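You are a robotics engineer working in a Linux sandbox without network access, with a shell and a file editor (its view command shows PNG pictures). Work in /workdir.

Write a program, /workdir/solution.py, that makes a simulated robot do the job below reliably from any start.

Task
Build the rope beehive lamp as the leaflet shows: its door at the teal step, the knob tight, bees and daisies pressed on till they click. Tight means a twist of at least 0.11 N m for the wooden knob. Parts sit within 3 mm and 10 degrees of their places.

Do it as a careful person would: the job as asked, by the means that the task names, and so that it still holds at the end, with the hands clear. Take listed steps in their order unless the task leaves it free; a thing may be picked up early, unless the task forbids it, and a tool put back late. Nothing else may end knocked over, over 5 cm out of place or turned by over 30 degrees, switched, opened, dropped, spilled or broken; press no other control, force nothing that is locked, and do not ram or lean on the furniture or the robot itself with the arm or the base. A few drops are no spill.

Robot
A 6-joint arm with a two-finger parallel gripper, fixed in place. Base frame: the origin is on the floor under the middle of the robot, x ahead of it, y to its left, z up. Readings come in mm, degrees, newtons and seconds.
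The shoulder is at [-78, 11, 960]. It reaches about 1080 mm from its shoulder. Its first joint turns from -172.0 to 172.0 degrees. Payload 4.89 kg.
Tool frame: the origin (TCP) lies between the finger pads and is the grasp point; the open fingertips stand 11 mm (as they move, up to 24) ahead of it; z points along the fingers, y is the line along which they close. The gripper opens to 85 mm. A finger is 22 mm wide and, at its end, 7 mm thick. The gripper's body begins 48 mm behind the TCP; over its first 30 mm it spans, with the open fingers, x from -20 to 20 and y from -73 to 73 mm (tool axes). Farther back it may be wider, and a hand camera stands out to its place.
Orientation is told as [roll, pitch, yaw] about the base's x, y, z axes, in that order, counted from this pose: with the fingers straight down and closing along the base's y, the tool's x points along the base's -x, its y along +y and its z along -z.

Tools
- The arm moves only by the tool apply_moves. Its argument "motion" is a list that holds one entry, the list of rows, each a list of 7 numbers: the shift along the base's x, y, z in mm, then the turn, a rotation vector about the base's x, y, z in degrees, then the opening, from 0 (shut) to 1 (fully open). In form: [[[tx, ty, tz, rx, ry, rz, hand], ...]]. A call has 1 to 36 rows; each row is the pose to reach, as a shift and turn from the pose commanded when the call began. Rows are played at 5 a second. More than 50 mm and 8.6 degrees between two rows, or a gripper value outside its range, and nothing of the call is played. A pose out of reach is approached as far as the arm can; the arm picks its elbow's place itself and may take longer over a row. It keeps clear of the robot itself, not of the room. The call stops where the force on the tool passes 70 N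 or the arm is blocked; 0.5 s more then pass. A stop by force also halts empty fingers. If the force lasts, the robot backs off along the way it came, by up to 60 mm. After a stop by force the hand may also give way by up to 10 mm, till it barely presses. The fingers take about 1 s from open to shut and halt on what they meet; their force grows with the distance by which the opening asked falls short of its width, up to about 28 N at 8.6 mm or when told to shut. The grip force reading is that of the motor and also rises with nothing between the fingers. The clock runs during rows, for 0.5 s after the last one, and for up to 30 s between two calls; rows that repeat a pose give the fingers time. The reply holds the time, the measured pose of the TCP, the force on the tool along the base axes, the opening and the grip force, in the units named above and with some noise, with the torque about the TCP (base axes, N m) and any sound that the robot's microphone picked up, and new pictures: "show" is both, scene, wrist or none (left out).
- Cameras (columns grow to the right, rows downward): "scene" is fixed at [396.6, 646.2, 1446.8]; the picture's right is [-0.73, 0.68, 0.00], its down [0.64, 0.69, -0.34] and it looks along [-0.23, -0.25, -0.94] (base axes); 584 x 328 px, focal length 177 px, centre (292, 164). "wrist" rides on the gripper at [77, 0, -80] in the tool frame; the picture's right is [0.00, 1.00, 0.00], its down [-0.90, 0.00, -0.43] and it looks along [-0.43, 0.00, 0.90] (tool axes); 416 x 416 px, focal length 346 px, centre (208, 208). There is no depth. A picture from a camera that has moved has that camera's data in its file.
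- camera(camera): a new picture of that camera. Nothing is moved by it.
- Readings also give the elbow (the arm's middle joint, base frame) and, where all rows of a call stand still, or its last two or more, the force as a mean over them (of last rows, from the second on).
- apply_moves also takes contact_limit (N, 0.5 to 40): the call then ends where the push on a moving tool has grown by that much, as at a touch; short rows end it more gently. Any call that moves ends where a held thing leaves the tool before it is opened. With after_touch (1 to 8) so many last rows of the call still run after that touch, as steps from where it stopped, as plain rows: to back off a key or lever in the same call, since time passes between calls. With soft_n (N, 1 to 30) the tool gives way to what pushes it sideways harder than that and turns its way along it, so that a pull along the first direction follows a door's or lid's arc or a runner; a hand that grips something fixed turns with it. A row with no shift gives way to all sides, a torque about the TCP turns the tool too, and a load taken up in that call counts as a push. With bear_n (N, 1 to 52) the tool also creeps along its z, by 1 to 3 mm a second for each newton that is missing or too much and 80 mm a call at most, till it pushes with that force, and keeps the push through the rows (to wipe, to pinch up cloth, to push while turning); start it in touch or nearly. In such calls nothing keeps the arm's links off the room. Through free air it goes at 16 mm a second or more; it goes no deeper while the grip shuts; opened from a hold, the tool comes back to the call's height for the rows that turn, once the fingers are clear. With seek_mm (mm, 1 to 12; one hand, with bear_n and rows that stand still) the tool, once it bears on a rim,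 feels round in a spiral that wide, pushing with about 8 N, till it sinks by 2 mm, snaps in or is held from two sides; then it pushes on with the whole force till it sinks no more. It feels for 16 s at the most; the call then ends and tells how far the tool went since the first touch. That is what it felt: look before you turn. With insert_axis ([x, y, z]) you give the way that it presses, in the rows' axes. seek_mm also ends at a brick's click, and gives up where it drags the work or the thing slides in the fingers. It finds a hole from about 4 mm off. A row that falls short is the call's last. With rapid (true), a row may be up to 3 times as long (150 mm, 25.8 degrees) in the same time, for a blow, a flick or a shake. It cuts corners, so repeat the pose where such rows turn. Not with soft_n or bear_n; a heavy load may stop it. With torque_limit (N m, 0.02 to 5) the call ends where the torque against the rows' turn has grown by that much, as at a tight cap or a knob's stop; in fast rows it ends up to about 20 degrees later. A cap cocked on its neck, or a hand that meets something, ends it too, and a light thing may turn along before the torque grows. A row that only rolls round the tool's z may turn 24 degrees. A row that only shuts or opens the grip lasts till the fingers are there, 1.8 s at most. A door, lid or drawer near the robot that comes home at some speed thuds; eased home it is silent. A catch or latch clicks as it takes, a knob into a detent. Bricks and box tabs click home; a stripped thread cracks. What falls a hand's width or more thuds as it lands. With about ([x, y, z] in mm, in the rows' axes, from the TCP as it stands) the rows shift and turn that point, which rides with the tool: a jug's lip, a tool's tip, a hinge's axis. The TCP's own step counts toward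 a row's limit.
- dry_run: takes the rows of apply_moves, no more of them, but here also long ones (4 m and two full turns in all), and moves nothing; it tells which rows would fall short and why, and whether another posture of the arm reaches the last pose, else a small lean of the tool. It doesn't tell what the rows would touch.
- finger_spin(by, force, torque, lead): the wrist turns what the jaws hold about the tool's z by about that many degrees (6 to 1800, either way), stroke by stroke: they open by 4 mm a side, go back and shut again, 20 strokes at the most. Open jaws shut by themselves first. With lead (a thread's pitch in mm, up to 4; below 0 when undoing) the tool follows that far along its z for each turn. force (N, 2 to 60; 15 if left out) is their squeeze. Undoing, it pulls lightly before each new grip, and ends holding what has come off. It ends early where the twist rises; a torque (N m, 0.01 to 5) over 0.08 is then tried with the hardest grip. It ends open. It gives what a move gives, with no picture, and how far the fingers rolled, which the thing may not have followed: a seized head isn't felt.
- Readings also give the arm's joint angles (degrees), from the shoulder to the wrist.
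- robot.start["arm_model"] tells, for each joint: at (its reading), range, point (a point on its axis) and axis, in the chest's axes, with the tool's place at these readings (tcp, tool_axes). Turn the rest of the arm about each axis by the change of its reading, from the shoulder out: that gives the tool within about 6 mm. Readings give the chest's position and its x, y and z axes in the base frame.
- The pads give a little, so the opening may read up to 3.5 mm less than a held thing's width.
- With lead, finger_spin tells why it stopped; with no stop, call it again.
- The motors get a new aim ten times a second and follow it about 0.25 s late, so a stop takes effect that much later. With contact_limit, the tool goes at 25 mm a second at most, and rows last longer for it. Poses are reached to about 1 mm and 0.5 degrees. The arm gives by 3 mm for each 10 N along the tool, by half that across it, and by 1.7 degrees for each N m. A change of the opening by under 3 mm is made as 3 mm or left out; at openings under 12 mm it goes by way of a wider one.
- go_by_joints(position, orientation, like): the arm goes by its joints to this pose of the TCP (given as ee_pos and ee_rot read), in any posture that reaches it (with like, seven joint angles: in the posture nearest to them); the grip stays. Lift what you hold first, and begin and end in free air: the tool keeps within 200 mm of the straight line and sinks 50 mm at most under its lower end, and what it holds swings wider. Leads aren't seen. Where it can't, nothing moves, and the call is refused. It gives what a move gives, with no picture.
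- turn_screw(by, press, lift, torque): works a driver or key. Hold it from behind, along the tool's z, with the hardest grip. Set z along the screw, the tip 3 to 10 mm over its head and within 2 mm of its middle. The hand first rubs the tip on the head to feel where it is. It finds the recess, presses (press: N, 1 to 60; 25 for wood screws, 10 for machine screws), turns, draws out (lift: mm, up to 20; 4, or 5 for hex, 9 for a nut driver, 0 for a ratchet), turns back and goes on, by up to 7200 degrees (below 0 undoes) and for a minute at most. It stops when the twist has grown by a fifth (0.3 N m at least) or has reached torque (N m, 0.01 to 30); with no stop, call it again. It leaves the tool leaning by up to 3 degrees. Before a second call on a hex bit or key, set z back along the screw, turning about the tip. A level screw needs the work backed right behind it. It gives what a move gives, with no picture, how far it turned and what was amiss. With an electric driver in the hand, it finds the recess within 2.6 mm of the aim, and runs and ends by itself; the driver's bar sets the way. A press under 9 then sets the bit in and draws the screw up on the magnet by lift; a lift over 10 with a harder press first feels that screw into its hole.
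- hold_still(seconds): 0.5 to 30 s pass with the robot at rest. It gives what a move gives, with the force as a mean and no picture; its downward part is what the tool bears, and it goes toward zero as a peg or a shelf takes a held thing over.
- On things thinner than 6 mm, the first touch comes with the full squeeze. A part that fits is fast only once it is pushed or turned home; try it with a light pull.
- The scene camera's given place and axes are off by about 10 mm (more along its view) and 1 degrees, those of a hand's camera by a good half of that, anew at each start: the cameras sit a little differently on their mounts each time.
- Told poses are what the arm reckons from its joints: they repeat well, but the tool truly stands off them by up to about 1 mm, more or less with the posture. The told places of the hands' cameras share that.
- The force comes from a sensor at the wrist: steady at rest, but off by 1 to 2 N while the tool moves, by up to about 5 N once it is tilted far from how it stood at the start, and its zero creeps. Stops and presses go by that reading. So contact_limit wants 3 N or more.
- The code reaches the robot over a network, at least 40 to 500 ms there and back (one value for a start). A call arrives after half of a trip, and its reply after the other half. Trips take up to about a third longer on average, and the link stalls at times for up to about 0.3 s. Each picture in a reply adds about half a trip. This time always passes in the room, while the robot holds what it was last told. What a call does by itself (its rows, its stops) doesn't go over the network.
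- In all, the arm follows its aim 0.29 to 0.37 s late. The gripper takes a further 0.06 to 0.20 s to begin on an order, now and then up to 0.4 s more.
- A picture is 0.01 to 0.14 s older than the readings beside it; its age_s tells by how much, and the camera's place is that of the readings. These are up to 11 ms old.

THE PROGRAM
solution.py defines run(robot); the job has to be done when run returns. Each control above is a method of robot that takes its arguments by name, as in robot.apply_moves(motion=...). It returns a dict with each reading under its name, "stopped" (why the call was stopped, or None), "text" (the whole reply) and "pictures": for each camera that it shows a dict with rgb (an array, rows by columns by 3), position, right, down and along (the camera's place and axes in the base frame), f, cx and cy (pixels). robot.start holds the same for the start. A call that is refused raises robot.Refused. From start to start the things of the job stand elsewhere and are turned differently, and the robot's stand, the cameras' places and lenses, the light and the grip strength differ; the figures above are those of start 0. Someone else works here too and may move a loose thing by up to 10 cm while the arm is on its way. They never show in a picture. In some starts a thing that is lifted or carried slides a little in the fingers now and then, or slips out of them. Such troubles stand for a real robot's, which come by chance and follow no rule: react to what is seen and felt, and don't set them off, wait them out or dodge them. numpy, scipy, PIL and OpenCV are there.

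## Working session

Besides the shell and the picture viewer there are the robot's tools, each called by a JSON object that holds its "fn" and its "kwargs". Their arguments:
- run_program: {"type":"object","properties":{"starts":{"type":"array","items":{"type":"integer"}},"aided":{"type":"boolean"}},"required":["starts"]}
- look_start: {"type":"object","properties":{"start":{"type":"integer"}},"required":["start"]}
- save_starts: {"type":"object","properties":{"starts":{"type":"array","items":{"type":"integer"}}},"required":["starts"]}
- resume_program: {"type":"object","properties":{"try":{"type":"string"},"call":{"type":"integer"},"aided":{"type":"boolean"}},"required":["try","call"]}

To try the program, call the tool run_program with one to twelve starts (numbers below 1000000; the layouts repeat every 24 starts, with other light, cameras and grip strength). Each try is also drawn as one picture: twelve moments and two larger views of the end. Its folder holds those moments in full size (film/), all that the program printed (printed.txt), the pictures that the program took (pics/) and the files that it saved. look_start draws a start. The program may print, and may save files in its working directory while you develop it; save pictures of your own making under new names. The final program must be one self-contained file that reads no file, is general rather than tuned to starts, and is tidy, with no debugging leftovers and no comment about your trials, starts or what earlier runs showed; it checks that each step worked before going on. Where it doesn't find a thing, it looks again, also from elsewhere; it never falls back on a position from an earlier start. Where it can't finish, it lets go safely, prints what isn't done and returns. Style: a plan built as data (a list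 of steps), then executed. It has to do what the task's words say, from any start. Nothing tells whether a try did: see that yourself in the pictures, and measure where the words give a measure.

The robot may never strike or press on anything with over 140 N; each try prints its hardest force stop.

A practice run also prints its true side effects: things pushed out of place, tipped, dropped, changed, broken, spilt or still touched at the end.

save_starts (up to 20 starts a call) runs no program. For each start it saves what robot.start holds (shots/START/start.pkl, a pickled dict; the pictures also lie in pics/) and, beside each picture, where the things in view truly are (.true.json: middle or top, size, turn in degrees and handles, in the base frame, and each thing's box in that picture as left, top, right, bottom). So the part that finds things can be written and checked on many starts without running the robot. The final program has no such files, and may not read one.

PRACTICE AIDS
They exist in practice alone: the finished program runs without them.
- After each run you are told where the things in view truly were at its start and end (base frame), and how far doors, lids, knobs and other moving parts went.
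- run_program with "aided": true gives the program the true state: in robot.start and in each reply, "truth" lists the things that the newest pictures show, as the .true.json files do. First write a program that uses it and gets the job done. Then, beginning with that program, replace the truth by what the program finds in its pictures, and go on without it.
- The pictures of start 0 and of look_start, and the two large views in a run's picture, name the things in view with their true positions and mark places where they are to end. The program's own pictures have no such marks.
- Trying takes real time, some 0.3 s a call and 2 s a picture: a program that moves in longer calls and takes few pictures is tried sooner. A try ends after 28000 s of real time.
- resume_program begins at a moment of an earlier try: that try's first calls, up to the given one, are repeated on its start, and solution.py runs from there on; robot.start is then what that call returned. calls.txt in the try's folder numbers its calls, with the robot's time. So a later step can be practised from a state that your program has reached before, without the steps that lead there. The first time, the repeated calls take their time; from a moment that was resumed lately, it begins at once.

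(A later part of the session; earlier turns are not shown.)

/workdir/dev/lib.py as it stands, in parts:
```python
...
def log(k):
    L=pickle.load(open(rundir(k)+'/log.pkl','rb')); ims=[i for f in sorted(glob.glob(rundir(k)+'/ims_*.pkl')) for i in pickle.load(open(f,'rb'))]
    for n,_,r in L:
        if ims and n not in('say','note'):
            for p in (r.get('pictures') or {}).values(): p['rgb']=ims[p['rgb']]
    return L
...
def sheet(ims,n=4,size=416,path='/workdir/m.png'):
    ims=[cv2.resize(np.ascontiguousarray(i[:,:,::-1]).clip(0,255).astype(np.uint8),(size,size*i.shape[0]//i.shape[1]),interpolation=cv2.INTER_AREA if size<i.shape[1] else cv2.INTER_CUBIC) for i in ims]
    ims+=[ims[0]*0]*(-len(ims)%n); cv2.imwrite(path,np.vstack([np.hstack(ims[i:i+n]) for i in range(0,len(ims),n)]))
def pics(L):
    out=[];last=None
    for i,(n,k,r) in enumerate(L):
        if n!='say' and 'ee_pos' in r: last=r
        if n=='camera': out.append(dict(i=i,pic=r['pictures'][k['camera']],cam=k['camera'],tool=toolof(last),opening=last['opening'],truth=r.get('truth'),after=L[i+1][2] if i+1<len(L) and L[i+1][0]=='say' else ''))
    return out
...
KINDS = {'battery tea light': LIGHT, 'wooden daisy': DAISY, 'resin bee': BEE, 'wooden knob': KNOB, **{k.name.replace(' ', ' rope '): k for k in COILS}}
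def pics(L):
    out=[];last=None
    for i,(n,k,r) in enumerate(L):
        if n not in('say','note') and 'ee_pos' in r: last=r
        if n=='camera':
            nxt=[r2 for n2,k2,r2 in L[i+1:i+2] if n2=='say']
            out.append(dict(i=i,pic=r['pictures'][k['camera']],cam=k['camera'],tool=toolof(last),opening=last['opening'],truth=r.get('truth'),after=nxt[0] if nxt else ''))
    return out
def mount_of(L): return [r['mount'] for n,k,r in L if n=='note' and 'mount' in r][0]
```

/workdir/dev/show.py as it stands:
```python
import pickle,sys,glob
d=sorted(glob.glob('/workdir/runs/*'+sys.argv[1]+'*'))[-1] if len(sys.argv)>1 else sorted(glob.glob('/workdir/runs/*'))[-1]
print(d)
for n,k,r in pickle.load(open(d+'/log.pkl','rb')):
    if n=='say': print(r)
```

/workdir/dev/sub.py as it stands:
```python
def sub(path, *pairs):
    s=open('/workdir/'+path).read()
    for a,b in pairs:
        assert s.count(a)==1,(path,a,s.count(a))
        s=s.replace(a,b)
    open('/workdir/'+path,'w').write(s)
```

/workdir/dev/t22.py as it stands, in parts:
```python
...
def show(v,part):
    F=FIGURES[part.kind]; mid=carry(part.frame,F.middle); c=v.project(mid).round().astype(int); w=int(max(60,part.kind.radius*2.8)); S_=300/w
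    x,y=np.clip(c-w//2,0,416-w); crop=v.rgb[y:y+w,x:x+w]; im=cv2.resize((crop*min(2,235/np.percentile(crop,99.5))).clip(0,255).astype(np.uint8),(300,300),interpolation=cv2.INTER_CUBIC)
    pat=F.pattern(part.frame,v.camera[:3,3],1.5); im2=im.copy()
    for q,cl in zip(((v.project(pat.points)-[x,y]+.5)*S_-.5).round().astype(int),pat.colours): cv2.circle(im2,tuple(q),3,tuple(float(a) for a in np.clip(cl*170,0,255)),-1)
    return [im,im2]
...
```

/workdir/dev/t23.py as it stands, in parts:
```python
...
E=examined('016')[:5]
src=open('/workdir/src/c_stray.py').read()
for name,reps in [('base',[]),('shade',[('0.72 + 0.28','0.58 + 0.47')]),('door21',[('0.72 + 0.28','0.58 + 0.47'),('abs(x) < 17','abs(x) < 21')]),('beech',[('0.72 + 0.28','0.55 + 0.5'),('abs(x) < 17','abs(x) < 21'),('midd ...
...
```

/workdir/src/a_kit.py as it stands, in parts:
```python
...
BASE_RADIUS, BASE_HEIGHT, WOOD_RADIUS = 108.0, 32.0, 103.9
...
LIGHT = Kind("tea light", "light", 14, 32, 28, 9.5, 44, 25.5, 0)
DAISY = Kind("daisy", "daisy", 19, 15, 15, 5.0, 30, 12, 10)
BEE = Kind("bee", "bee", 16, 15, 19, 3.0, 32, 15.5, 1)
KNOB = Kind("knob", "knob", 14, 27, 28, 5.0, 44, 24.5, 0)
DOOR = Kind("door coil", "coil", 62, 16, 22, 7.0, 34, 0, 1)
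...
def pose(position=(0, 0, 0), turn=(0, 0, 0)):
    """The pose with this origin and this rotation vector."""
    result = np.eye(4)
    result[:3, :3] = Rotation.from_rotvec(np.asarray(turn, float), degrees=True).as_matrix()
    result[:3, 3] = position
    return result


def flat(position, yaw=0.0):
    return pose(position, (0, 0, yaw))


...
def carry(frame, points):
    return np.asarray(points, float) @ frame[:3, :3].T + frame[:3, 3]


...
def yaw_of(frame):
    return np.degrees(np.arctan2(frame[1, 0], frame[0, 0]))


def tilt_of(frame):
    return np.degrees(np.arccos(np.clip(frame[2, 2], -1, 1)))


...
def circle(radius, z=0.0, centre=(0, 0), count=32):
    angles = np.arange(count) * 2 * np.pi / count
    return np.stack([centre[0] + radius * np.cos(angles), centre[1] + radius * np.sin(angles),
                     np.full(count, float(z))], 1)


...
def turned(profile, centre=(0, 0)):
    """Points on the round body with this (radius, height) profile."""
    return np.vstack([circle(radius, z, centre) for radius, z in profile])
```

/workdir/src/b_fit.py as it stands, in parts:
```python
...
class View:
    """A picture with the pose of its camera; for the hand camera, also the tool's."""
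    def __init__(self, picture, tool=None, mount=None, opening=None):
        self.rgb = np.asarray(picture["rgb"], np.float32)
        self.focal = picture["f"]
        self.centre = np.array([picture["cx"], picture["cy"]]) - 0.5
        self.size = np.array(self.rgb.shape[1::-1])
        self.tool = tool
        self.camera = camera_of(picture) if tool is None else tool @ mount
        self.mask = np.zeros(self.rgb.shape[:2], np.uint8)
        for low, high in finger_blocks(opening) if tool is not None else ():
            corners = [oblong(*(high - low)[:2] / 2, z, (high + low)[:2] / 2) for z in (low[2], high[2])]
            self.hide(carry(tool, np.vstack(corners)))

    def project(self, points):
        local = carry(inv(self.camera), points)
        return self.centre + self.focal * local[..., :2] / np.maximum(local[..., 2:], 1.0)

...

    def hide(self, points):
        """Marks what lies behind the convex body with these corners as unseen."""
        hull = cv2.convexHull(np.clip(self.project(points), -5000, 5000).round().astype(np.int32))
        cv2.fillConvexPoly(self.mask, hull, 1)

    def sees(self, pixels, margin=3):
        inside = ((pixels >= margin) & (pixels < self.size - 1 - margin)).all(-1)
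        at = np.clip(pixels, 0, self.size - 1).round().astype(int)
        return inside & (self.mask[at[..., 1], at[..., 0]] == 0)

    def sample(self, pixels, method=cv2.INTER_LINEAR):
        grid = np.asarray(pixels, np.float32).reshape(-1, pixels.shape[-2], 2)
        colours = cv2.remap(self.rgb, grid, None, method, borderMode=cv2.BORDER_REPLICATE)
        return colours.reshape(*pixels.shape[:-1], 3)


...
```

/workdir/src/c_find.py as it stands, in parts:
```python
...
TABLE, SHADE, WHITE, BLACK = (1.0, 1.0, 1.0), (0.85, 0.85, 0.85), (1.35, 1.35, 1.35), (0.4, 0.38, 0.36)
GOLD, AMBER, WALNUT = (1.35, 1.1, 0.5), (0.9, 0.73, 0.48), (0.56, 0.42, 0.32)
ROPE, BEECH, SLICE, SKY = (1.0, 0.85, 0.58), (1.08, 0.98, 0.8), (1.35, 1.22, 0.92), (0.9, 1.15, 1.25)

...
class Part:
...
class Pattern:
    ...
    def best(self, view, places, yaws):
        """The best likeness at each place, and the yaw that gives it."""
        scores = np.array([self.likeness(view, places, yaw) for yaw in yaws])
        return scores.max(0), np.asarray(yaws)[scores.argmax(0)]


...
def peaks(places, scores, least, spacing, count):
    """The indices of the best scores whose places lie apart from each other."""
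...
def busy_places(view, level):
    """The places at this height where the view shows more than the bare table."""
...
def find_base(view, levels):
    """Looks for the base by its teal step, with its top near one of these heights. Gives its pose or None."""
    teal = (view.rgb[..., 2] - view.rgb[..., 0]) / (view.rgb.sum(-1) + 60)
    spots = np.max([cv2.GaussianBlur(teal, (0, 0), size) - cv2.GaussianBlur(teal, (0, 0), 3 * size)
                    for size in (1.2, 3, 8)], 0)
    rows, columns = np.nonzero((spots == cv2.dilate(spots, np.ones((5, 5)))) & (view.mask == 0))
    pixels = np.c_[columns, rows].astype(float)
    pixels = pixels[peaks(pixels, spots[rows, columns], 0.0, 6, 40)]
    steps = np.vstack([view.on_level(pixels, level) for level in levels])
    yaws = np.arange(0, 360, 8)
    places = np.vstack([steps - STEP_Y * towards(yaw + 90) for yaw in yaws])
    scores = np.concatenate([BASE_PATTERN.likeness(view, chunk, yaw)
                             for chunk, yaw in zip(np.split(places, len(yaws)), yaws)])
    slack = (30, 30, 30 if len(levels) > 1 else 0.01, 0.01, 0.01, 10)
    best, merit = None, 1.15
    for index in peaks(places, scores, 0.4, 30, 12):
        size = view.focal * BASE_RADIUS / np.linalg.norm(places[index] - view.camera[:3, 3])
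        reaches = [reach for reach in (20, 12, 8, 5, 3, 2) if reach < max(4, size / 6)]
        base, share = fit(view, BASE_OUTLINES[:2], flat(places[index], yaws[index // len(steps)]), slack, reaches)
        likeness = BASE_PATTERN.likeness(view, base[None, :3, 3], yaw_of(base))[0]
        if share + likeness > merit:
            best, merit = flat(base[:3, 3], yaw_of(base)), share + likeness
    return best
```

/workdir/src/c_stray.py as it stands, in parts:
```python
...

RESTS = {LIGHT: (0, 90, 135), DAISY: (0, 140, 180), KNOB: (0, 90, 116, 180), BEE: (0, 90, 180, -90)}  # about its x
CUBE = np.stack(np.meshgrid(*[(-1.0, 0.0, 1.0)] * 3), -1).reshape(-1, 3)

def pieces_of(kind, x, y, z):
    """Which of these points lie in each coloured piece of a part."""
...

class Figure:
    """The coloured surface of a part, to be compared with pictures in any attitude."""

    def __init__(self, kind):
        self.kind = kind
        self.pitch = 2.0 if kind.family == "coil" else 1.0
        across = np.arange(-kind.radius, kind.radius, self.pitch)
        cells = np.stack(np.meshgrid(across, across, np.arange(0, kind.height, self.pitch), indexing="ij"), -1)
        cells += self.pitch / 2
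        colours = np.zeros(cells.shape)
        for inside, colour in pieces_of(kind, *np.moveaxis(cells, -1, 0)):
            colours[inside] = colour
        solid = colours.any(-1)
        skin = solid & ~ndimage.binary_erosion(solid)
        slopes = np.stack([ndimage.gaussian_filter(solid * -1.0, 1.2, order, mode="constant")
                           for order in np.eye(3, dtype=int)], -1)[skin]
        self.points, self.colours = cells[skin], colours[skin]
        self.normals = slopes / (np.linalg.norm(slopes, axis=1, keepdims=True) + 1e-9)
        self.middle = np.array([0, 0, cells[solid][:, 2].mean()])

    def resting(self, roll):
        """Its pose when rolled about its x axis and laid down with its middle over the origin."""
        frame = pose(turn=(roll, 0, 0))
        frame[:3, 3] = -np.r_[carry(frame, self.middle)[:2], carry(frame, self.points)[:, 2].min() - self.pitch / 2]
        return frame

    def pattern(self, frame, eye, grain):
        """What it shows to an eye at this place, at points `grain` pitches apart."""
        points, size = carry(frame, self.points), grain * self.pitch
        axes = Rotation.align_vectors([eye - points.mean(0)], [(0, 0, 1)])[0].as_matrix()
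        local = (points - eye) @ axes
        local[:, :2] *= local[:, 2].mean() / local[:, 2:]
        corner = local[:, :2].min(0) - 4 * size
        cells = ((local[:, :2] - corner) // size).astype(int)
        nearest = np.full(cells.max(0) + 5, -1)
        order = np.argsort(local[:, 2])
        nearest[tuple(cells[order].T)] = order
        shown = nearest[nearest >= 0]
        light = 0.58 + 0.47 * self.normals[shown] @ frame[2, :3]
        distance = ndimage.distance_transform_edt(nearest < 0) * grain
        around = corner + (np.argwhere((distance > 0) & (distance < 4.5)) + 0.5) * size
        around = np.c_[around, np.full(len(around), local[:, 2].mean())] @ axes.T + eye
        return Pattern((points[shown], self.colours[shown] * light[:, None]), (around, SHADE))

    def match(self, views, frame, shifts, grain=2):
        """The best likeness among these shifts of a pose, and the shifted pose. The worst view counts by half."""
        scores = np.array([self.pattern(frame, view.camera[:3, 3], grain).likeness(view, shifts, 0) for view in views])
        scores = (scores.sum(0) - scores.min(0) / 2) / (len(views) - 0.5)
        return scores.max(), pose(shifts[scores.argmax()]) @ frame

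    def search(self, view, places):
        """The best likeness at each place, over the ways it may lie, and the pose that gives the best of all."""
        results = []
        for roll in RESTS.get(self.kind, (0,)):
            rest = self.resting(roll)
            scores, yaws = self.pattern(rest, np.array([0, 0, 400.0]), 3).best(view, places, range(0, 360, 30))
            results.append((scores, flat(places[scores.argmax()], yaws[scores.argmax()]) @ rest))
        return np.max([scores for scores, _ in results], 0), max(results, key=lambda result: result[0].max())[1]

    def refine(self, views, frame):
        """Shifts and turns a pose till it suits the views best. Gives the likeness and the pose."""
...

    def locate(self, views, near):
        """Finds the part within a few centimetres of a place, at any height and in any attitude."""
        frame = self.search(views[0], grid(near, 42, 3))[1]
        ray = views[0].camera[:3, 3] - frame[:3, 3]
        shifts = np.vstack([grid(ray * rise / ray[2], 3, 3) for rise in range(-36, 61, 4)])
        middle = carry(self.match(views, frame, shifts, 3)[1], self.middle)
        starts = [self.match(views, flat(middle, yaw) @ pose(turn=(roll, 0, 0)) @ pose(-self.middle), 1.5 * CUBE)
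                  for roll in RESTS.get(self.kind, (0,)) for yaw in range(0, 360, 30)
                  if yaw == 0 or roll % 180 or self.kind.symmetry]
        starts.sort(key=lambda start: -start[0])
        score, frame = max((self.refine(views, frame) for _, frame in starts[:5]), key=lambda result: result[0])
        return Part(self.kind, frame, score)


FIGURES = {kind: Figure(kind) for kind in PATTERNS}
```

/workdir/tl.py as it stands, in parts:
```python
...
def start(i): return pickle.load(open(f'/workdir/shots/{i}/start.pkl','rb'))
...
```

{"fn": "run_program", "kwargs": {"starts": [7,11], "aided": true}}

```text
start 7: the program ran to its end; ended at 420 s after 162 calls; force stops 0; side effects: none; picture: runs/021_start7/film.png
truly, at the start (base frame, mm): wood slice base middle [713.0, 250.0, 815.0], turned -90.0 degrees; battery tea light middle [479.0, 389.0, 756.0], turned -9.0 degrees; battery tea light middle [495.0, 111.0, 756.0], turned -127.0 degrees; door rope coil middle [510.0, 559.0, 748.0], turned 46.0 degrees; door rope coil middle [518.0, -121.0, 748.0], turned 133.0 degrees; wide rope coil middle [805.0, 619.0, 748.0], turned -70.0 degrees; broad rope coil middle [834.0, -56.0, 748.0], turned 96.0 degrees; middle rope coil middle [732.0, 449.0, 748.0], turned -66.0 degrees; narrow rope coil middle [698.0, 47.0, 748.0], turned 84.0 degrees; top rope coil middle [546.0, 406.0, 748.0], turned -97.0 degrees; wooden knob middle [554.0, 91.0, 753.0], turned -137.0 degrees; resin bee middle [566.0, 212.0, 747.0], turned -79.0 degrees; resin bee middle [507.0, 182.0, 747.0], turned 0.0 degrees; resin bee middle [547.0, 41.0, 747.0], turned 180.0 degrees; wooden daisy middle [547.0, 283.0, 747.0], turned -64.0 degrees; wooden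 daisy middle [733.0, -67.0, 747.0], turned -160.0 degrees
truly, at the end (base frame, mm): wood slice base middle [712.0, 250.0, 815.0], turned -90.0 degrees; battery tea light middle [479.0, 389.0, 756.0], turned -9.0 degrees; battery tea light middle [495.0, 111.0, 756.0], turned -127.0 degrees; door rope coil middle [675.0, 167.0, 780.0], turned 61.0 degrees; door rope coil middle [586.0, 248.0, 767.0], turned 133.0 degrees; wide rope coil middle [805.0, 619.0, 748.0], turned -70.0 degrees; broad rope coil middle [834.0, -56.0, 748.0], turned 96.0 degrees; middle rope coil middle [732.0, 449.0, 748.0], turned -66.0 degrees; narrow rope coil middle [698.0, 47.0, 748.0], turned 84.0 degrees; top rope coil middle [546.0, 406.0, 748.0], turned -97.0 degrees; wooden knob middle [554.0, 91.0, 753.0], turned -137.0 degrees; resin bee middle [590.0, 234.0, 747.0], turned -164.0 degrees; resin bee middle [507.0, 182.0, 747.0], turned 0.0 degrees; resin bee middle [547.0, 41.0, 747.0], turned 180.0 degrees; wooden daisy middle [644.0, 304.0, 780.0], turned -127.0 degrees; wooden daisy middle [733.0, -67.0, 747.0], turned -160.0 degrees
door coil (layer 1): spoiled on purpose
door coil (layer 1): the base is not to be seen
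door coil (layer 1): the base is not to be seen
door coil (layer 1): the base is not to be seen
door coil (layer 1): the base is not to be seen
door coil (layer 1): the base is not to be seen
door coil (layer 1): the part slipped out of the fingers
GAVE UP the door coil (layer 1) could not be fitted

start 11: the program ran to its end; ended at 669 s after 182 calls; force stops 0; side effects: none; picture: runs/021_start11/film.png
truly, at the start (base frame, mm): wood slice base middle [327.0, 610.0, 815.0], turned -45.0 degrees; battery tea light middle [82.0, 519.0, 756.0], turned -118.0 degrees; battery tea light middle [48.0, 601.0, 756.0], turned -152.0 degrees; door rope coil middle [-14.0, 739.0, 748.0], turned -147.0 degrees; door rope coil middle [468.0, 262.0, 748.0], turned 131.0 degrees; wide rope coil middle [112.0, 854.0, 748.0], turned -25.0 degrees; broad rope coil middle [651.0, 368.0, 748.0], turned -162.0 degrees; middle rope coil middle [232.0, 776.0, 748.0], turned -15.0 degrees; narrow rope coil middle [491.0, 496.0, 748.0], turned -142.0 degrees; top rope coil middle [119.0, 634.0, 748.0], turned -62.0 degrees; wooden knob middle [354.0, 324.0, 753.0], turned 29.0 degrees; resin bee middle [173.0, 514.0, 747.0], turned -147.0 degrees; resin bee middle [297.0, 362.0, 747.0], turned -41.0 degrees; resin bee middle [246.0, 393.0, 747.0], turned -105.0 degrees; wooden daisy middle [140.0, 462.0, 747.0], turned -87.0 degrees; wooden daisy middle [345.0, 400.0, 747.0], turned 151.0 degrees
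truly, at the end (base frame, mm): wood slice base middle [327.0, 610.0, 815.0], turned -45.0 degrees; battery tea light middle [82.0, 519.0, 756.0], turned -118.0 degrees; battery tea light middle [48.0, 601.0, 756.0], turned -152.0 degrees; door rope coil middle [223.0, 672.0, 770.0], turned -138.0 degrees; door rope coil middle [468.0, 262.0, 748.0], turned 131.0 degrees; wide rope coil middle [112.0, 854.0, 748.0], turned -25.0 degrees; broad rope coil middle [651.0, 368.0, 748.0], turned -162.0 degrees; middle rope coil middle [232.0, 777.0, 748.0], turned -15.0 degrees; narrow rope coil middle [491.0, 496.0, 748.0], turned -142.0 degrees; top rope coil middle [119.0, 634.0, 748.0], turned -62.0 degrees; wooden knob middle [354.0, 324.0, 753.0], turned 29.0 degrees; resin bee middle [173.0, 514.0, 747.0], turned -147.0 degrees; resin bee middle [297.0, 362.0, 747.0], turned -41.0 degrees; resin bee middle [246.0, 393.0, 747.0], turned -105.0 degrees; wooden daisy middle [140.0, 462.0, 747.0], turned -87.0 degrees; wooden daisy middle [345.0, 400.0, 747.0], turned 151.0 degrees
door coil (layer 1): spoiled on purpose
door coil (layer 1): a move fell short
door coil (layer 1): a move fell short
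door coil (layer 1): a move fell short
door coil (layer 1): a move fell short
door coil (layer 1): a move fell short
door coil (layer 1): a move fell short
GAVE UP the door coil (layer 1) could not be fitted
```

```bash
cd /workdir && python3 dev/show.py 021_start7 | sed -n '/SPOIL/,$p' | cut -c1-200; python3 dev/show.py 021_start11 | sed -n '/SPOIL/,$p' | cut -c1-200; python3 - <<'EOF'
import sys; sys.path.insert(0,'dev')
from lib import *
L=log('021_start11')
for n,k,r in L[-8:]:
    if n=='apply_moves': print(len(k['motion'][0]), np.array(k['motion'][0][-1]), r['ee_pos'], r['ee_rot'], r['joint angles'], r['stopped'], [l for l in r['text'].split('\n') if 'reach' in l]); 
for i,(n,k,r) in enumerate(L):
    if n=='say' and 'fell short' in r:
        for n,k,r in L[i-3:i]:
            if n=='apply_moves': print(len(k['motion'][0]), np.array(k['motion'][0][-1]), r['ee_pos'], r['ee_rot'], r['joint angles'], r['stopped'], [l for l in r['text'].split('\n') if 'reach' in l]); 
        break
EOF
```

```text
SPOIL door coil (layer 1) ('at', -90, 127, 5)
  carry [ 519.4  -118.91  770.47] [584.92 251.84 825.79] 7 [50, 50, 50, 50, 50, 50, 50, 53, 53, 53, 53, 53, 53, 53, 69, 69, 69, 69, 69, 69, 69, 69, 84, 86, 86]
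   drop from [585.78 251.35 795.51]
TROUBLE door coil (layer 1) spoiled on purpose
  refind [ 0.51 -0.71 -0.  ] -36.60
  base [-0.03 -0.05 -0.  ] -0.49 0.49
  refind [-0.12 -0.31 -0.  ] -161.08
  base [-0.02 -0.02 -0.  ] 1.88 0.48
  refind [ 0.12 -0.38  0.  ] 161.12
  base [ 0.    0.01 -0.  ] -11.19 0.54
TROUBLE door coil (layer 1) the base is not to be seen
  refind [ 0.54 -0.35 -0.  ] -0.03
  base [-0.02 -0.03 -0.  ] -0.01 0.47
  refind [0.12 0.38 0.  ] -0.40
  base [-0.03  0.   -0.  ] -0.20 0.47
  refind [-0.69 -0.32  0.  ] 0.16
  base [-0.03  0.05 -0.  ] -10.96 0.56
TROUBLE door coil (layer 1) the base is not to be seen
  refind [ 0.25  0.5  -0.  ] 0.39
  base [ 0.02 -0.02 -0.  ] -2.58 0.50
  refind [ 0.07 -0.52 -0.  ] -0.54
  base [-0.06  0.06 -0.  ] -10.93 0.53
  refind [-0.41 -0.12  0.  ] 0.17
  base [ 0.01  0.05 -0.  ] -10.86 0.54
TROUBLE door coil (layer 1) the base is not to be seen
  refind [ 0.13  0.73 -0.  ] 0.52
  base [ 0.04 -0.01 -0.  ] -1.09 0.49
  refind [ 0.48 -0.35 -0.  ] -0.80
  base [-0.    0.04 -0.  ] 0.04 0.47
  refind [-0.68 -0.18  0.  ] 0.37
  base [-0.06  0.03 -0.  ] -10.98 0.56
TROUBLE door coil (layer 1) the base is not to be seen
  refind [ 0.47  0.21 -0.  ] 0.04
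  base [ 0.    0.01 -0.  ] -2.94 0.50
  refind [-0.   -0.19 -0.  ] -160.58
  base [-0.01 -0.   -0.  ] 1.41 0.49
  refind [-0.09  0.15  0.  ] 160.35
  base [-0.02  0.03 -0.  ] -10.78 0.54
TROUBLE door coil (layer 1) the base is not to be seen
  refind [-0.17  0.08 -0.  ] 0.08
  base [ 0.03  0.03 -0.  ] -1.91 0.47
  refind [0.24 0.41 0.  ] -0.04
  base [ 0.05  0.01 -0.  ] -0.59 0.47
  refind [-0.02 -0.32 -0.  ] -80.71
  base [ 0.    0.01 -0.  ] -0.79 0.52
  hunt [([588.0, 252.0, 740.0], 0.46)]
  hunt [([588.0, 251.0, 740.0], 0.33)]
  hunt [([507.0, 542.0, 740.0], 0.31), ([585.0, 248.0, 740.0], 0.31)]
  hunt [([793.0, 607.0, 740.0], 0.32)]
  hunt []
  hunt []
  hunt []
  hunt []
  hunt []
  hunt []
  hunt [([589.0, 252.0, 740.0], 0.33)]
  hunt []
  hunt [([588.0, 252.0, 740.0], 0.52)]
examine door coil [587.85 252.22 739.62] -> [586.42 250.13 760.62] tilt 13 yaw 147 sunk -9.2 merit 0.47
  scan door 1.81 top 1.75 | lost []
take door coil (layer 1) [510.45 557.57 739.62] 46 cost 0.2 lean 0 0.0
  refit [ 0.02  0.32 -0.  ] -0.26 0.90
  grip 22.0 36.9
  gripped [ 0.1   0.36 31.18] [ 0.02  0.28 31.18] -0.31 0.66
  carry [510.23 557.81 770.47] [712.01 249.81 931.8 ] 12 [51, 51, 51, 51, 59, 59, 59, 59, 59, 59, 59, 67, 87, 107, 127, 127, 132, 152, 172, 192, 192, 192, 192, 192, 192]
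  held [-0.01 -0.16  4.82] [ 0.3  -0.2   0.54] 0.80 22.0
    shift 7.6 px
  base [-0.1  -0.01 -0.  ] -3.13 0.52
TROUBLE door coil (layer 1) the part slipped out of the fingers
SPOIL door coil (layer 1) ('at', -170, 100, 5)
  carry [-15.07 740.07 770.79] [246.07 667.86 841.29] 7 [51, 51, 51, 54, 54, 54, 54, 54, 54, 70, 87, 107, 107, 107, 101, 101]
   drop from [245.63 667.53 810.03]
TROUBLE door coil (layer 1) spoiled on purpose
  refind [-0.06  0.42  0.  ] -0.08
  base [-0.03  0.    0.  ] 0.09 0.87
  hunt [([117.0, 838.0, 740.0], 0.36), ([222.0, 679.0, 740.0], 0.35)]
  hunt [([215.0, 691.0, 740.0], 0.31)]
  hunt []
  hunt [([111.0, 838.0, 740.0], 0.31), ([225.0, 679.0, 740.0], 0.3)]
  hunt []
  hunt []
  hunt []
  hunt []
TROUBLE door coil (layer 1) a move fell short
  refind [ 0.32 -0.38 -0.  ] -0.04
  base [-0.04 -0.   -0.  ] 0.06 0.87
  hunt []
  hunt [([213.0, 691.0, 740.0], 0.33)]
  hunt []
  hunt [([111.0, 838.0, 740.0], 0.32), ([225.0, 679.0, 740.0], 0.3)]
  hunt []
  hunt []
  hunt []
  hunt []
TROUBLE door coil (layer 1) a move fell short
  refind [-0.17 -0.02 -0.  ] -0.06
  base [-0.02  0.01 -0.  ] 0.07 0.88
  hunt []
  hunt [([212.0, 692.0, 740.0], 0.32)]
  hunt []
  hunt [([116.0, 839.0, 740.0], 0.31), ([224.0, 680.0, 740.0], 0.3)]
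  hunt []
  hunt []
  hunt []
  hunt []
TROUBLE door coil (layer 1) a move fell short
  refind [-0.   -0.02 -0.  ] -0.09
  base [-0.03  0.   -0.  ] 0.04 0.88
  hunt []
  hunt [([214.0, 691.0, 740.0], 0.32)]
  hunt []
  hunt [([225.0, 680.0, 740.0], 0.31)]
  hunt []
  hunt []
  hunt []
  hunt []
TROUBLE door coil (layer 1) a move fell short
  refind [-0.45 -0.11 -0.  ] -0.03
  base [-0.    0.01 -0.  ] 0.05 0.88
  hunt []
  hunt [([212.0, 692.0, 740.0], 0.31)]
  hunt []
  hunt [([113.0, 838.0, 740.0], 0.31)]
  hunt []
  hunt []
  hunt []
  hunt []
TROUBLE door coil (layer 1) a move fell short
  refind [ 0.37  0.02 -0.  ] -0.08
  base [-0.04  0.02 -0.  ] 0.09 0.88
  hunt []
  hunt [([213.0, 692.0, 740.0], 0.32)]
  hunt [([221.0, 688.0, 740.0], 0.31)]
  hunt [([225.0, 680.0, 740.0], 0.31)]
  hunt []
  hunt []
  hunt []
  hunt []
TROUBLE door coil (layer 1) a move fell short
7 [219.27  -7.05   0.1   -0.     0.   -15.47   1.  ] [584.8, 305.3, 1039.5] [0.0, 0.1, 30.1] [17.5, 15.1, 0.0, 88.0, 103.0, 90.0, -12.6] None []
6 [-134.64 -108.69    0.13    0.01   -0.03   -3.4     1.  ] [449.7, 197.0, 1039.6] [-0.2, -0.1, 27.0] [9.0, -8.7, 0.0, 113.3, 104.7, 90.1, -18.0] None []
20 [-509.13  222.78    0.1    -0.      0.07   79.04    1.  ] [49.7, 393.5, 1040.1] [0.0, 0.1, 88.9] [71.6, -15.2, 0.0, 118.1, 102.8, 90.0, -17.3] None ["out of reach, approached as far as the arm can: row 15 (row 15: the arm would meet the robot's body; short by 25.0 mm and 4.0 degrees)"]
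20 [-509.2   223.12    0.04    0.     -0.     79.02    1.  ] [49.2, 393.1, 1040.0] [0.1, 0.0, 88.8] [71.6, -15.3, 0.0, 118.3, 102.9, 89.9, -17.2] None ["out of reach, approached as far as the arm can: row 15 (row 15: the arm would meet the robot's body; short by 25.0 mm and 4.0 degrees)"]
```

```bash
cd /workdir && python3 - <<'EOF'
import sys; sys.path.insert(0,'dev')
from lib import *
ims=[]
L=log('021_start7'); P=pics(L)
j=[j for j,p in enumerate(P) if p['after'].startswith('examine')][0]
ims+=[P[j-2],P[j-1],P[j],P[-1]]
print([t for t in P[j]['truth'] if 'door' in t['name']])
L=log('021_start11'); P=pics(L)
H=[p for p in P if p['after'].startswith('  hunt')]
ims+=[H[0],H[1],H[3],[p for p in P if 'refind' in p['after']][0]]
print([t for t in H[0]['truth'] if 'door' in t['name']])
sheet([np.asarray(p['pic']['rgb']) for p in ims],4,400)
EOF
```

```text
[{'name': 'door rope coil', 'centre': [510.0, 559.0, 748.0], 'size': [124.0, 123.0, 16.0], 'yaw': 46.0, 'tilt': 0, 'foot_top_z': [740.0, 755.0]}, {'name': 'door rope coil', 'centre': [586.0, 250.0, 767.0], 'size': [124.0, 123.0, 16.0], 'yaw': 132.0, 'tilt': 20, 'foot_top_z': [730.0, 805.0]}]
[{'name': 'door rope coil', 'centre': [223.0, 672.0, 770.0], 'size': [124.0, 123.0, 16.0], 'yaw': -138.0, 'tilt': 23, 'foot_top_z': [733.0, 808.0]}, {'name': 'door rope coil', 'centre': [468.0, 262.0, 748.0], 'size': [124.0, 123.0, 16.0], 'yaw': 131.0, 'tilt': 0, 'foot_top_z': [740.0, 755.0]}]
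```

View /workdir/m.png

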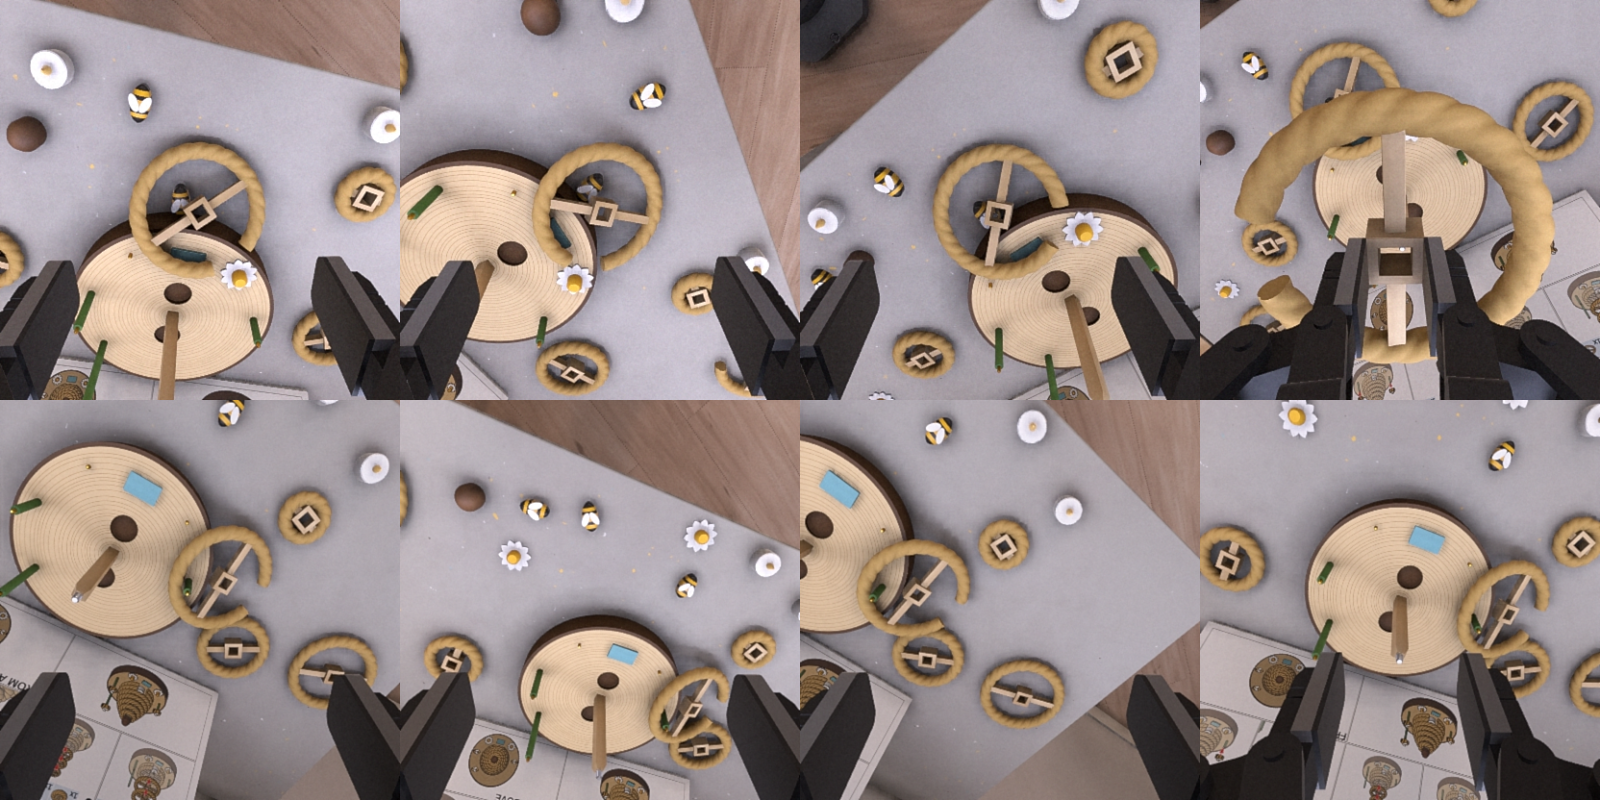

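```bash
cd /workdir && cat > dev/t30.py <<'EOF'
import sys,time; sys.path.insert(0,'/workdir/dev')
from lib import *
import lib
def colours(key):
    L=log(key); P=pics(L); M=mount_of(L); table=[r['table'] for n,k,r in L if n=='note' and 'mount' in r][0]
    p=[p for p in P if p['after'].startswith('  scan')][0]
    b=[t for t in p['truth'] if 'base' in t['name']][0]; base=flat([*b['centre'][:2],table+32],b['yaw'])
    for p in P[8:12]:
        v=View(p['pic'],p['tool'],M,p['opening'])
        def med(pts):
            px=v.project(carry(base,pts)); ok=v.sees(px)
            return np.median(v.sample(px[None])[0][ok],0) if ok.sum()>3 else np.full(3,np.nan)
        g=med(circle(150,-32,count=64)); print(key,g,'slice',med(circle(65,0,count=64))/g,'barktop',med(circle(106,0,count=64))/g,'post',med(np.array([(0,0,z) for z in range(30,100,5)]))/g,'side',med(circle(108,-16,count=64)[[i for i in range(64) if circle(108,-16,count=64)[i,1]<-70]])/g)
for k in ('021_start7','021_start11','014_start1','011_start2','011_start3','015_start4'): colours(k)
EOF
python3 dev/t30.py 2>&1 | awk 'NR%2==0'
```

```text
021_start7 [149.9  142.49 151.19] slice [1.35 1.24 1.01] barktop [0.59 0.48 0.41] post [0.95 0.77 0.55] side [0.56 0.44 0.38]
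021_start7 [179.11 169.11 180.45] slice [1.24 1.15 0.96] barktop [0.6  0.49 0.42] post [nan nan nan] side [0.28 0.19 0.11]
021_start11 [150.93 144.4  149.3 ] slice [1.31 1.19 0.97] barktop [0.57 0.46 0.39] post [0.87 0.7  0.49] side [0.57 0.44 0.37]
021_start11 [189.12 181.77 191.67] slice [1.24 1.12 0.94] barktop [0.6  0.49 0.42] post [nan nan nan] side [0.27 0.18 0.11]
014_start1 [155.35 147.44 153.05] slice [1.38 1.26 1.03] barktop [0.61 0.5  0.41] post [0.96 0.79 0.56] side [0.43 0.36 0.32]
014_start1 [160.55 154.83 160.55] slice [1.34 1.21 1.  ] barktop [0.61 0.51 0.42] post [0.9  0.72 0.5 ] side [0.35 0.28 0.24]
011_start2 [150.07 142.39 149.12] slice [1.32 1.22 1.02] barktop [0.62 0.51 0.44] post [nan nan nan] side [0.27 0.2  0.14]
011_start2 [140.76 135.52 141.64] slice [1.35 1.24 1.02] barktop [0.62 0.51 0.44] post [nan nan nan] side [0.28 0.19 0.11]
011_start3 [172.22 167.27 179.7 ] slice [1.25 1.13 0.92] barktop [0.6  0.5  0.43] post [nan nan nan] side [0.28 0.19 0.12]
011_start3 [154.42 145.82 154.98] slice [1.28 1.18 1.01] barktop [0.6  0.5  0.42] post [nan nan nan] side [0.23 0.15 0.09]
015_start4 [122.96 124.77 136.79] slice [1.4  1.26 1.02] barktop [0.6  0.48 0.41] post [0.99 0.8  0.56] side [0.55 0.44 0.35]
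015_start4 [136.52 139.77 153.88] slice [1.29 1.18 0.95] barktop [0.61 0.51 0.42] post [nan nan nan] side [0.25 0.16 0.1 ]
```

```bash
cd /workdir && python3 - <<'EOF'
import sys; sys.path.insert(0,'dev')
from sub import sub
sub('src/b_fit.py',
('''    def hide(self, points):
        """Marks what lies behind the convex body with these corners as unseen."""
        hull = cv2.convexHull(np.clip(self.project(points), -5000, 5000).round().astype(np.int32))
        cv2.fillConvexPoly(self.mask, hull, 1)
''','''    def cover(self, points):
        """The pixels that the convex body with these corners covers."""
        hull = cv2.convexHull(np.clip(self.project(points), -5000, 5000).round().astype(np.int32))
        return cv2.fillConvexPoly(np.zeros(self.mask.shape, np.uint8), hull, 1) > 0

    def hide(self, points):
        self.mask |= self.cover(points)
'''),
("self.mask = np.zeros(self.rgb.shape[:2], np.uint8)","self.mask = np.zeros(self.rgb.shape[:2], bool)"),
("return inside & (self.mask[at[..., 1], at[..., 0]] == 0)","return inside & ~self.mask[at[..., 1], at[..., 0]]"),
("self.rgb = np.asarray(picture[\"rgb\"], np.float32)","self.rgb = np.array(picture[\"rgb\"], np.float32)"),
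)
sub('src/c_find.py',("(1.35, 1.22, 0.92)","(1.33, 1.21, 0.97)"),("& (view.mask == 0))","& ~view.mask)"))
s=open('src/c_stray.py').read()
a=s.index('class Figure:')
s=s[:a].replace('''RESTS = {LIGHT: (0, 90, 135), DAISY: (0, 140, 180), KNOB: (0, 90, 116, 180), BEE: (0, 90, 180, -90)}  # about its x
''','''# The ways a part may come to rest, as turns about its x axis.
RESTS = {"light": (0, 90, 135), "daisy": (0, 140, 180), "knob": (0, 90, 116, 180), "bee": (0, 90, 180, -90),
         "coil": (0, 20, 40)}
''')+'''def bleach_base(view, base):
    """Gives the base's wood and bark the table's grey in a picture, so that what lies on them stands out."""
    pixels = view.project(carry(base, circle(90, count=64)))
    if view.sees(pixels).sum() < 8:
        return
    wood = np.median(view.sample(pixels[None])[0][view.sees(pixels)], 0)
    relative = (view.rgb + 1) / wood
    top = view.cover(carry(base, circle(WOOD_RADIUS - 1, count=64)))
    rim = view.cover(carry(base, turned([(BASE_RADIUS + 1, 0), (BASE_RADIUS + 1, -BASE_HEIGHT)]))) & ~top
    bare = (top | rim) & (abs(np.log(relative[..., 2] / relative[..., 0])) < 0.14)
    view.rgb[bare] = relative[bare][:, :1] * wood / SLICE
    view.rgb[rim & (relative[..., 0] < 0.55)] = wood / SLICE * SHADE


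class Figure:
    """The coloured surface of a part, to be compared with pictures in any attitude."""

    def __init__(self, kind, plain=False):
        self.kind = kind
        self.pitch = 2.0 if kind.family == "coil" else 1.0
        # A coil is first sought as a plain ring, without its spokes and door.
        self.rough = Figure(kind, True) if kind.family == "coil" and not plain else self
        across = np.arange(-kind.radius, kind.radius, self.pitch)
        cells = np.stack(np.meshgrid(across, across, np.arange(0, kind.height, self.pitch), indexing="ij"), -1)
        cells += self.pitch / 2
        x, y, z = np.moveaxis(cells, -1, 0)
        colours = np.zeros(cells.shape)
        for inside, colour in pieces_of(kind, 0 * x, np.hypot(x, y), z) if plain else pieces_of(kind, x, y, z):
            colours[inside] = colour
'''+s[s.index('        solid = colours.any(-1)'):]
open('src/c_stray.py','w').write(s)
sub('src/c_stray.py',
('''        for roll in RESTS.get(self.kind, (0,)):
            rest = self.resting(roll)
            scores, yaws = self.pattern(rest, np.array([0, 0, 400.0]), 3).best(view, places, range(0, 360, 30))
''','''        for roll in RESTS[self.kind.family]:
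            rest = self.resting(roll)
            scores, yaws = self.rough.pattern(rest, np.array([0, 0, 400.0]), 3).best(view, places, self.yaws(roll))
'''),
('''    def pattern(self, frame, eye, grain):''','''    def yaws(self, roll):
        """The turns on the table that are worth trying for one way to rest."""
        return range(0, 360, 30) if roll % 180 or self.kind in (BEE, DAISY) else (0,)

    def pattern(self, frame, eye, grain):'''),
('''        middle = carry(self.match(views, frame, shifts, 3)[1], self.middle)
        starts = [self.match(views, flat(middle, yaw) @ pose(turn=(roll, 0, 0)) @ pose(-self.middle), 1.5 * CUBE)
                  for roll in RESTS.get(self.kind, (0,)) for yaw in range(0, 360, 30)
                  if yaw == 0 or roll % 180 or self.kind.symmetry]
        starts.sort(key=lambda start: -start[0])
        score, frame = max((self.refine(views, frame) for _, frame in starts[:5]), key=lambda result: result[0])
        return Part(self.kind, frame, score)
''','''        middle = carry(self.rough.match(views, frame, shifts, 3)[1], self.middle)
        guesses = [flat(middle, yaw) @ pose(turn=(roll, 0, 0)) @ pose(-self.middle)
                   for roll in RESTS[self.kind.family] for yaw in self.yaws(roll)]
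        score, frame = self.rough.best_of(views, guesses)
        if self.rough is not self:
            score, frame = self.best_of(views, [frame @ flat((0, 0, 0), yaw) for yaw in range(0, 360, 10)])
        return Part(self.kind, frame, score)
'''),
('''    def locate(self, views, near):''','''    def best_of(self, views, guesses):
        """Refines the most promising of these poses. Gives the best likeness and its pose."""
        starts = sorted((self.match(views, guess, 1.5 * CUBE) for guess in guesses), key=lambda start: -start[0])
        return max((self.refine(views, frame) for _, frame in starts[:4]), key=lambda result: result[0])

    def locate(self, views, near):'''),
)
EOF
cat > dev/t31.py <<'EOF'
import sys,time; sys.path.insert(0,'/workdir/dev')
from lib import *
from t22 import show
def setup(key):
    L=log(key); P=pics(L); M=mount_of(L); table=[r['table'] for n,k,r in L if n=='note' and 'mount' in r][0]
    return L,P,M,table
def view_of(p,M,table,bleach=True):
    v=View(p['pic'],p['tool'],M,p['opening'])
    b=[t for t in p['truth'] if 'base' in t['name']]
    if b and bleach: bleach_base(v,flat([*b[0]['centre'][:2],table+32],b[0]['yaw']))
    return v
if __name__=='__main__':
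  ims=[]
  for key,kind in (('021_start7',DOOR),('021_start11',DOOR)):
    L,P,M,table=setup(key)
    H=[p for p in P if p['after'].startswith('  hunt')][:4]
    for p in H:
      for bl in (0,1):
        v=view_of(p,M,table,bl); t0=time.time(); places=busy_places(v,table); sc=FIGURES[kind].search(v,places)[0]
        print(key,bl,[(places[i][:2].round().tolist(),round(float(sc[i]),2)) for i in peaks(places,sc,.3,30,4)],'%.1fs'%(time.time()-t0))
    J=[j for j,p in enumerate(P) if p['after'].startswith('examine')]
    Q=P[J[0]-2:J[0]+1] if J else [H[0],H[1],H[3]]
    t=[t for t in Q[0]['truth'] if KINDS.get(t['name']) is kind and t['tilt']>5][0]
    for bl in (0,1):
        V=[view_of(p,M,table,bl) for p in Q]; t0=time.time()
        part=FIGURES[kind].locate(V,np.r_[t['centre'][:2],table])
        print('%.2f'%part.merit,carry(part.frame,[0,0,kind.height/2])-t['centre'],'tilt %.0f/%d'%(tilt_of(part.frame),t['tilt']),'yaw %.0f/%d'%(yaw_of(part.frame),t['yaw']),'%.1fs'%(time.time()-t0))
    for v in V[:2]: ims+=show(v,part)
  sheet(ims,4,300)
EOF
python3 dev/t31.py
```

```text
021_start7 0 [([585.0, 249.0], 0.53)] 26.2s
021_start7 1 [([588.0, 249.0], 0.6)] 26.2s
021_start7 0 [([585.0, 248.0], 0.4)] 27.1s
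021_start7 1 [([585.0, 251.0], 0.5)] 26.6s
021_start7 0 [([510.0, 548.0], 0.46), ([588.0, 641.0], 0.4), ([648.0, 641.0], 0.36), ([579.0, 251.0], 0.35)] 24.8s
021_start7 1 [([510.0, 548.0], 0.46), ([585.0, 251.0], 0.44), ([588.0, 641.0], 0.4), ([648.0, 641.0], 0.36)] 25.1s
021_start7 0 [([511.0, 556.0], 0.69), ([802.0, 616.0], 0.62), ([589.0, 253.0], 0.37), ([760.0, 649.0], 0.32)] 25.6s
021_start7 1 [([511.0, 556.0], 0.69), ([802.0, 616.0], 0.62), ([589.0, 253.0], 0.44), ([760.0, 649.0], 0.32)] 26.2s
0.55 [-0.81 -0.16 -0.38] tilt 18/20 yaw 133/132 10.6s
0.69 [-1.2  -0.    1.32] tilt 19/20 yaw 134/132 10.2s
021_start11 0 [([117.0, 835.0], 0.5), ([222.0, 673.0], 0.48)] 28.4s
021_start11 1 [([222.0, 673.0], 0.58), ([117.0, 835.0], 0.5)] 28.5s
021_start11 0 [([221.0, 676.0], 0.32), ([167.0, 613.0], 0.31)] 28.5s
021_start11 1 [([221.0, 676.0], 0.39), ([221.0, 634.0], 0.36), ([167.0, 613.0], 0.34)] 28.7s
021_start11 0 [([-55.0, 785.0], 0.35), ([134.0, 758.0], 0.35), ([101.0, 764.0], 0.33), ([218.0, 671.0], 0.32)] 19.8s
021_start11 1 [([218.0, 671.0], 0.39), ([-55.0, 785.0], 0.35), ([215.0, 620.0], 0.35), ([134.0, 758.0], 0.35)] 19.9s
021_start11 0 [([111.0, 850.0], 0.66), ([222.0, 673.0], 0.41), ([3.0, 868.0], 0.32), ([237.0, 751.0], 0.3)] 25.3s
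021_start11 1 [([111.0, 850.0], 0.66), ([222.0, 673.0], 0.51), ([3.0, 868.0], 0.32), ([237.0, 751.0], 0.32)] 25.2s
0.58 [-2.04 -0.8  -0.36] tilt 22/23 yaw -136/-138 10.2s
0.67 [-2.24 -0.3   0.84] tilt 21/23 yaw -136/-138 9.6s
```

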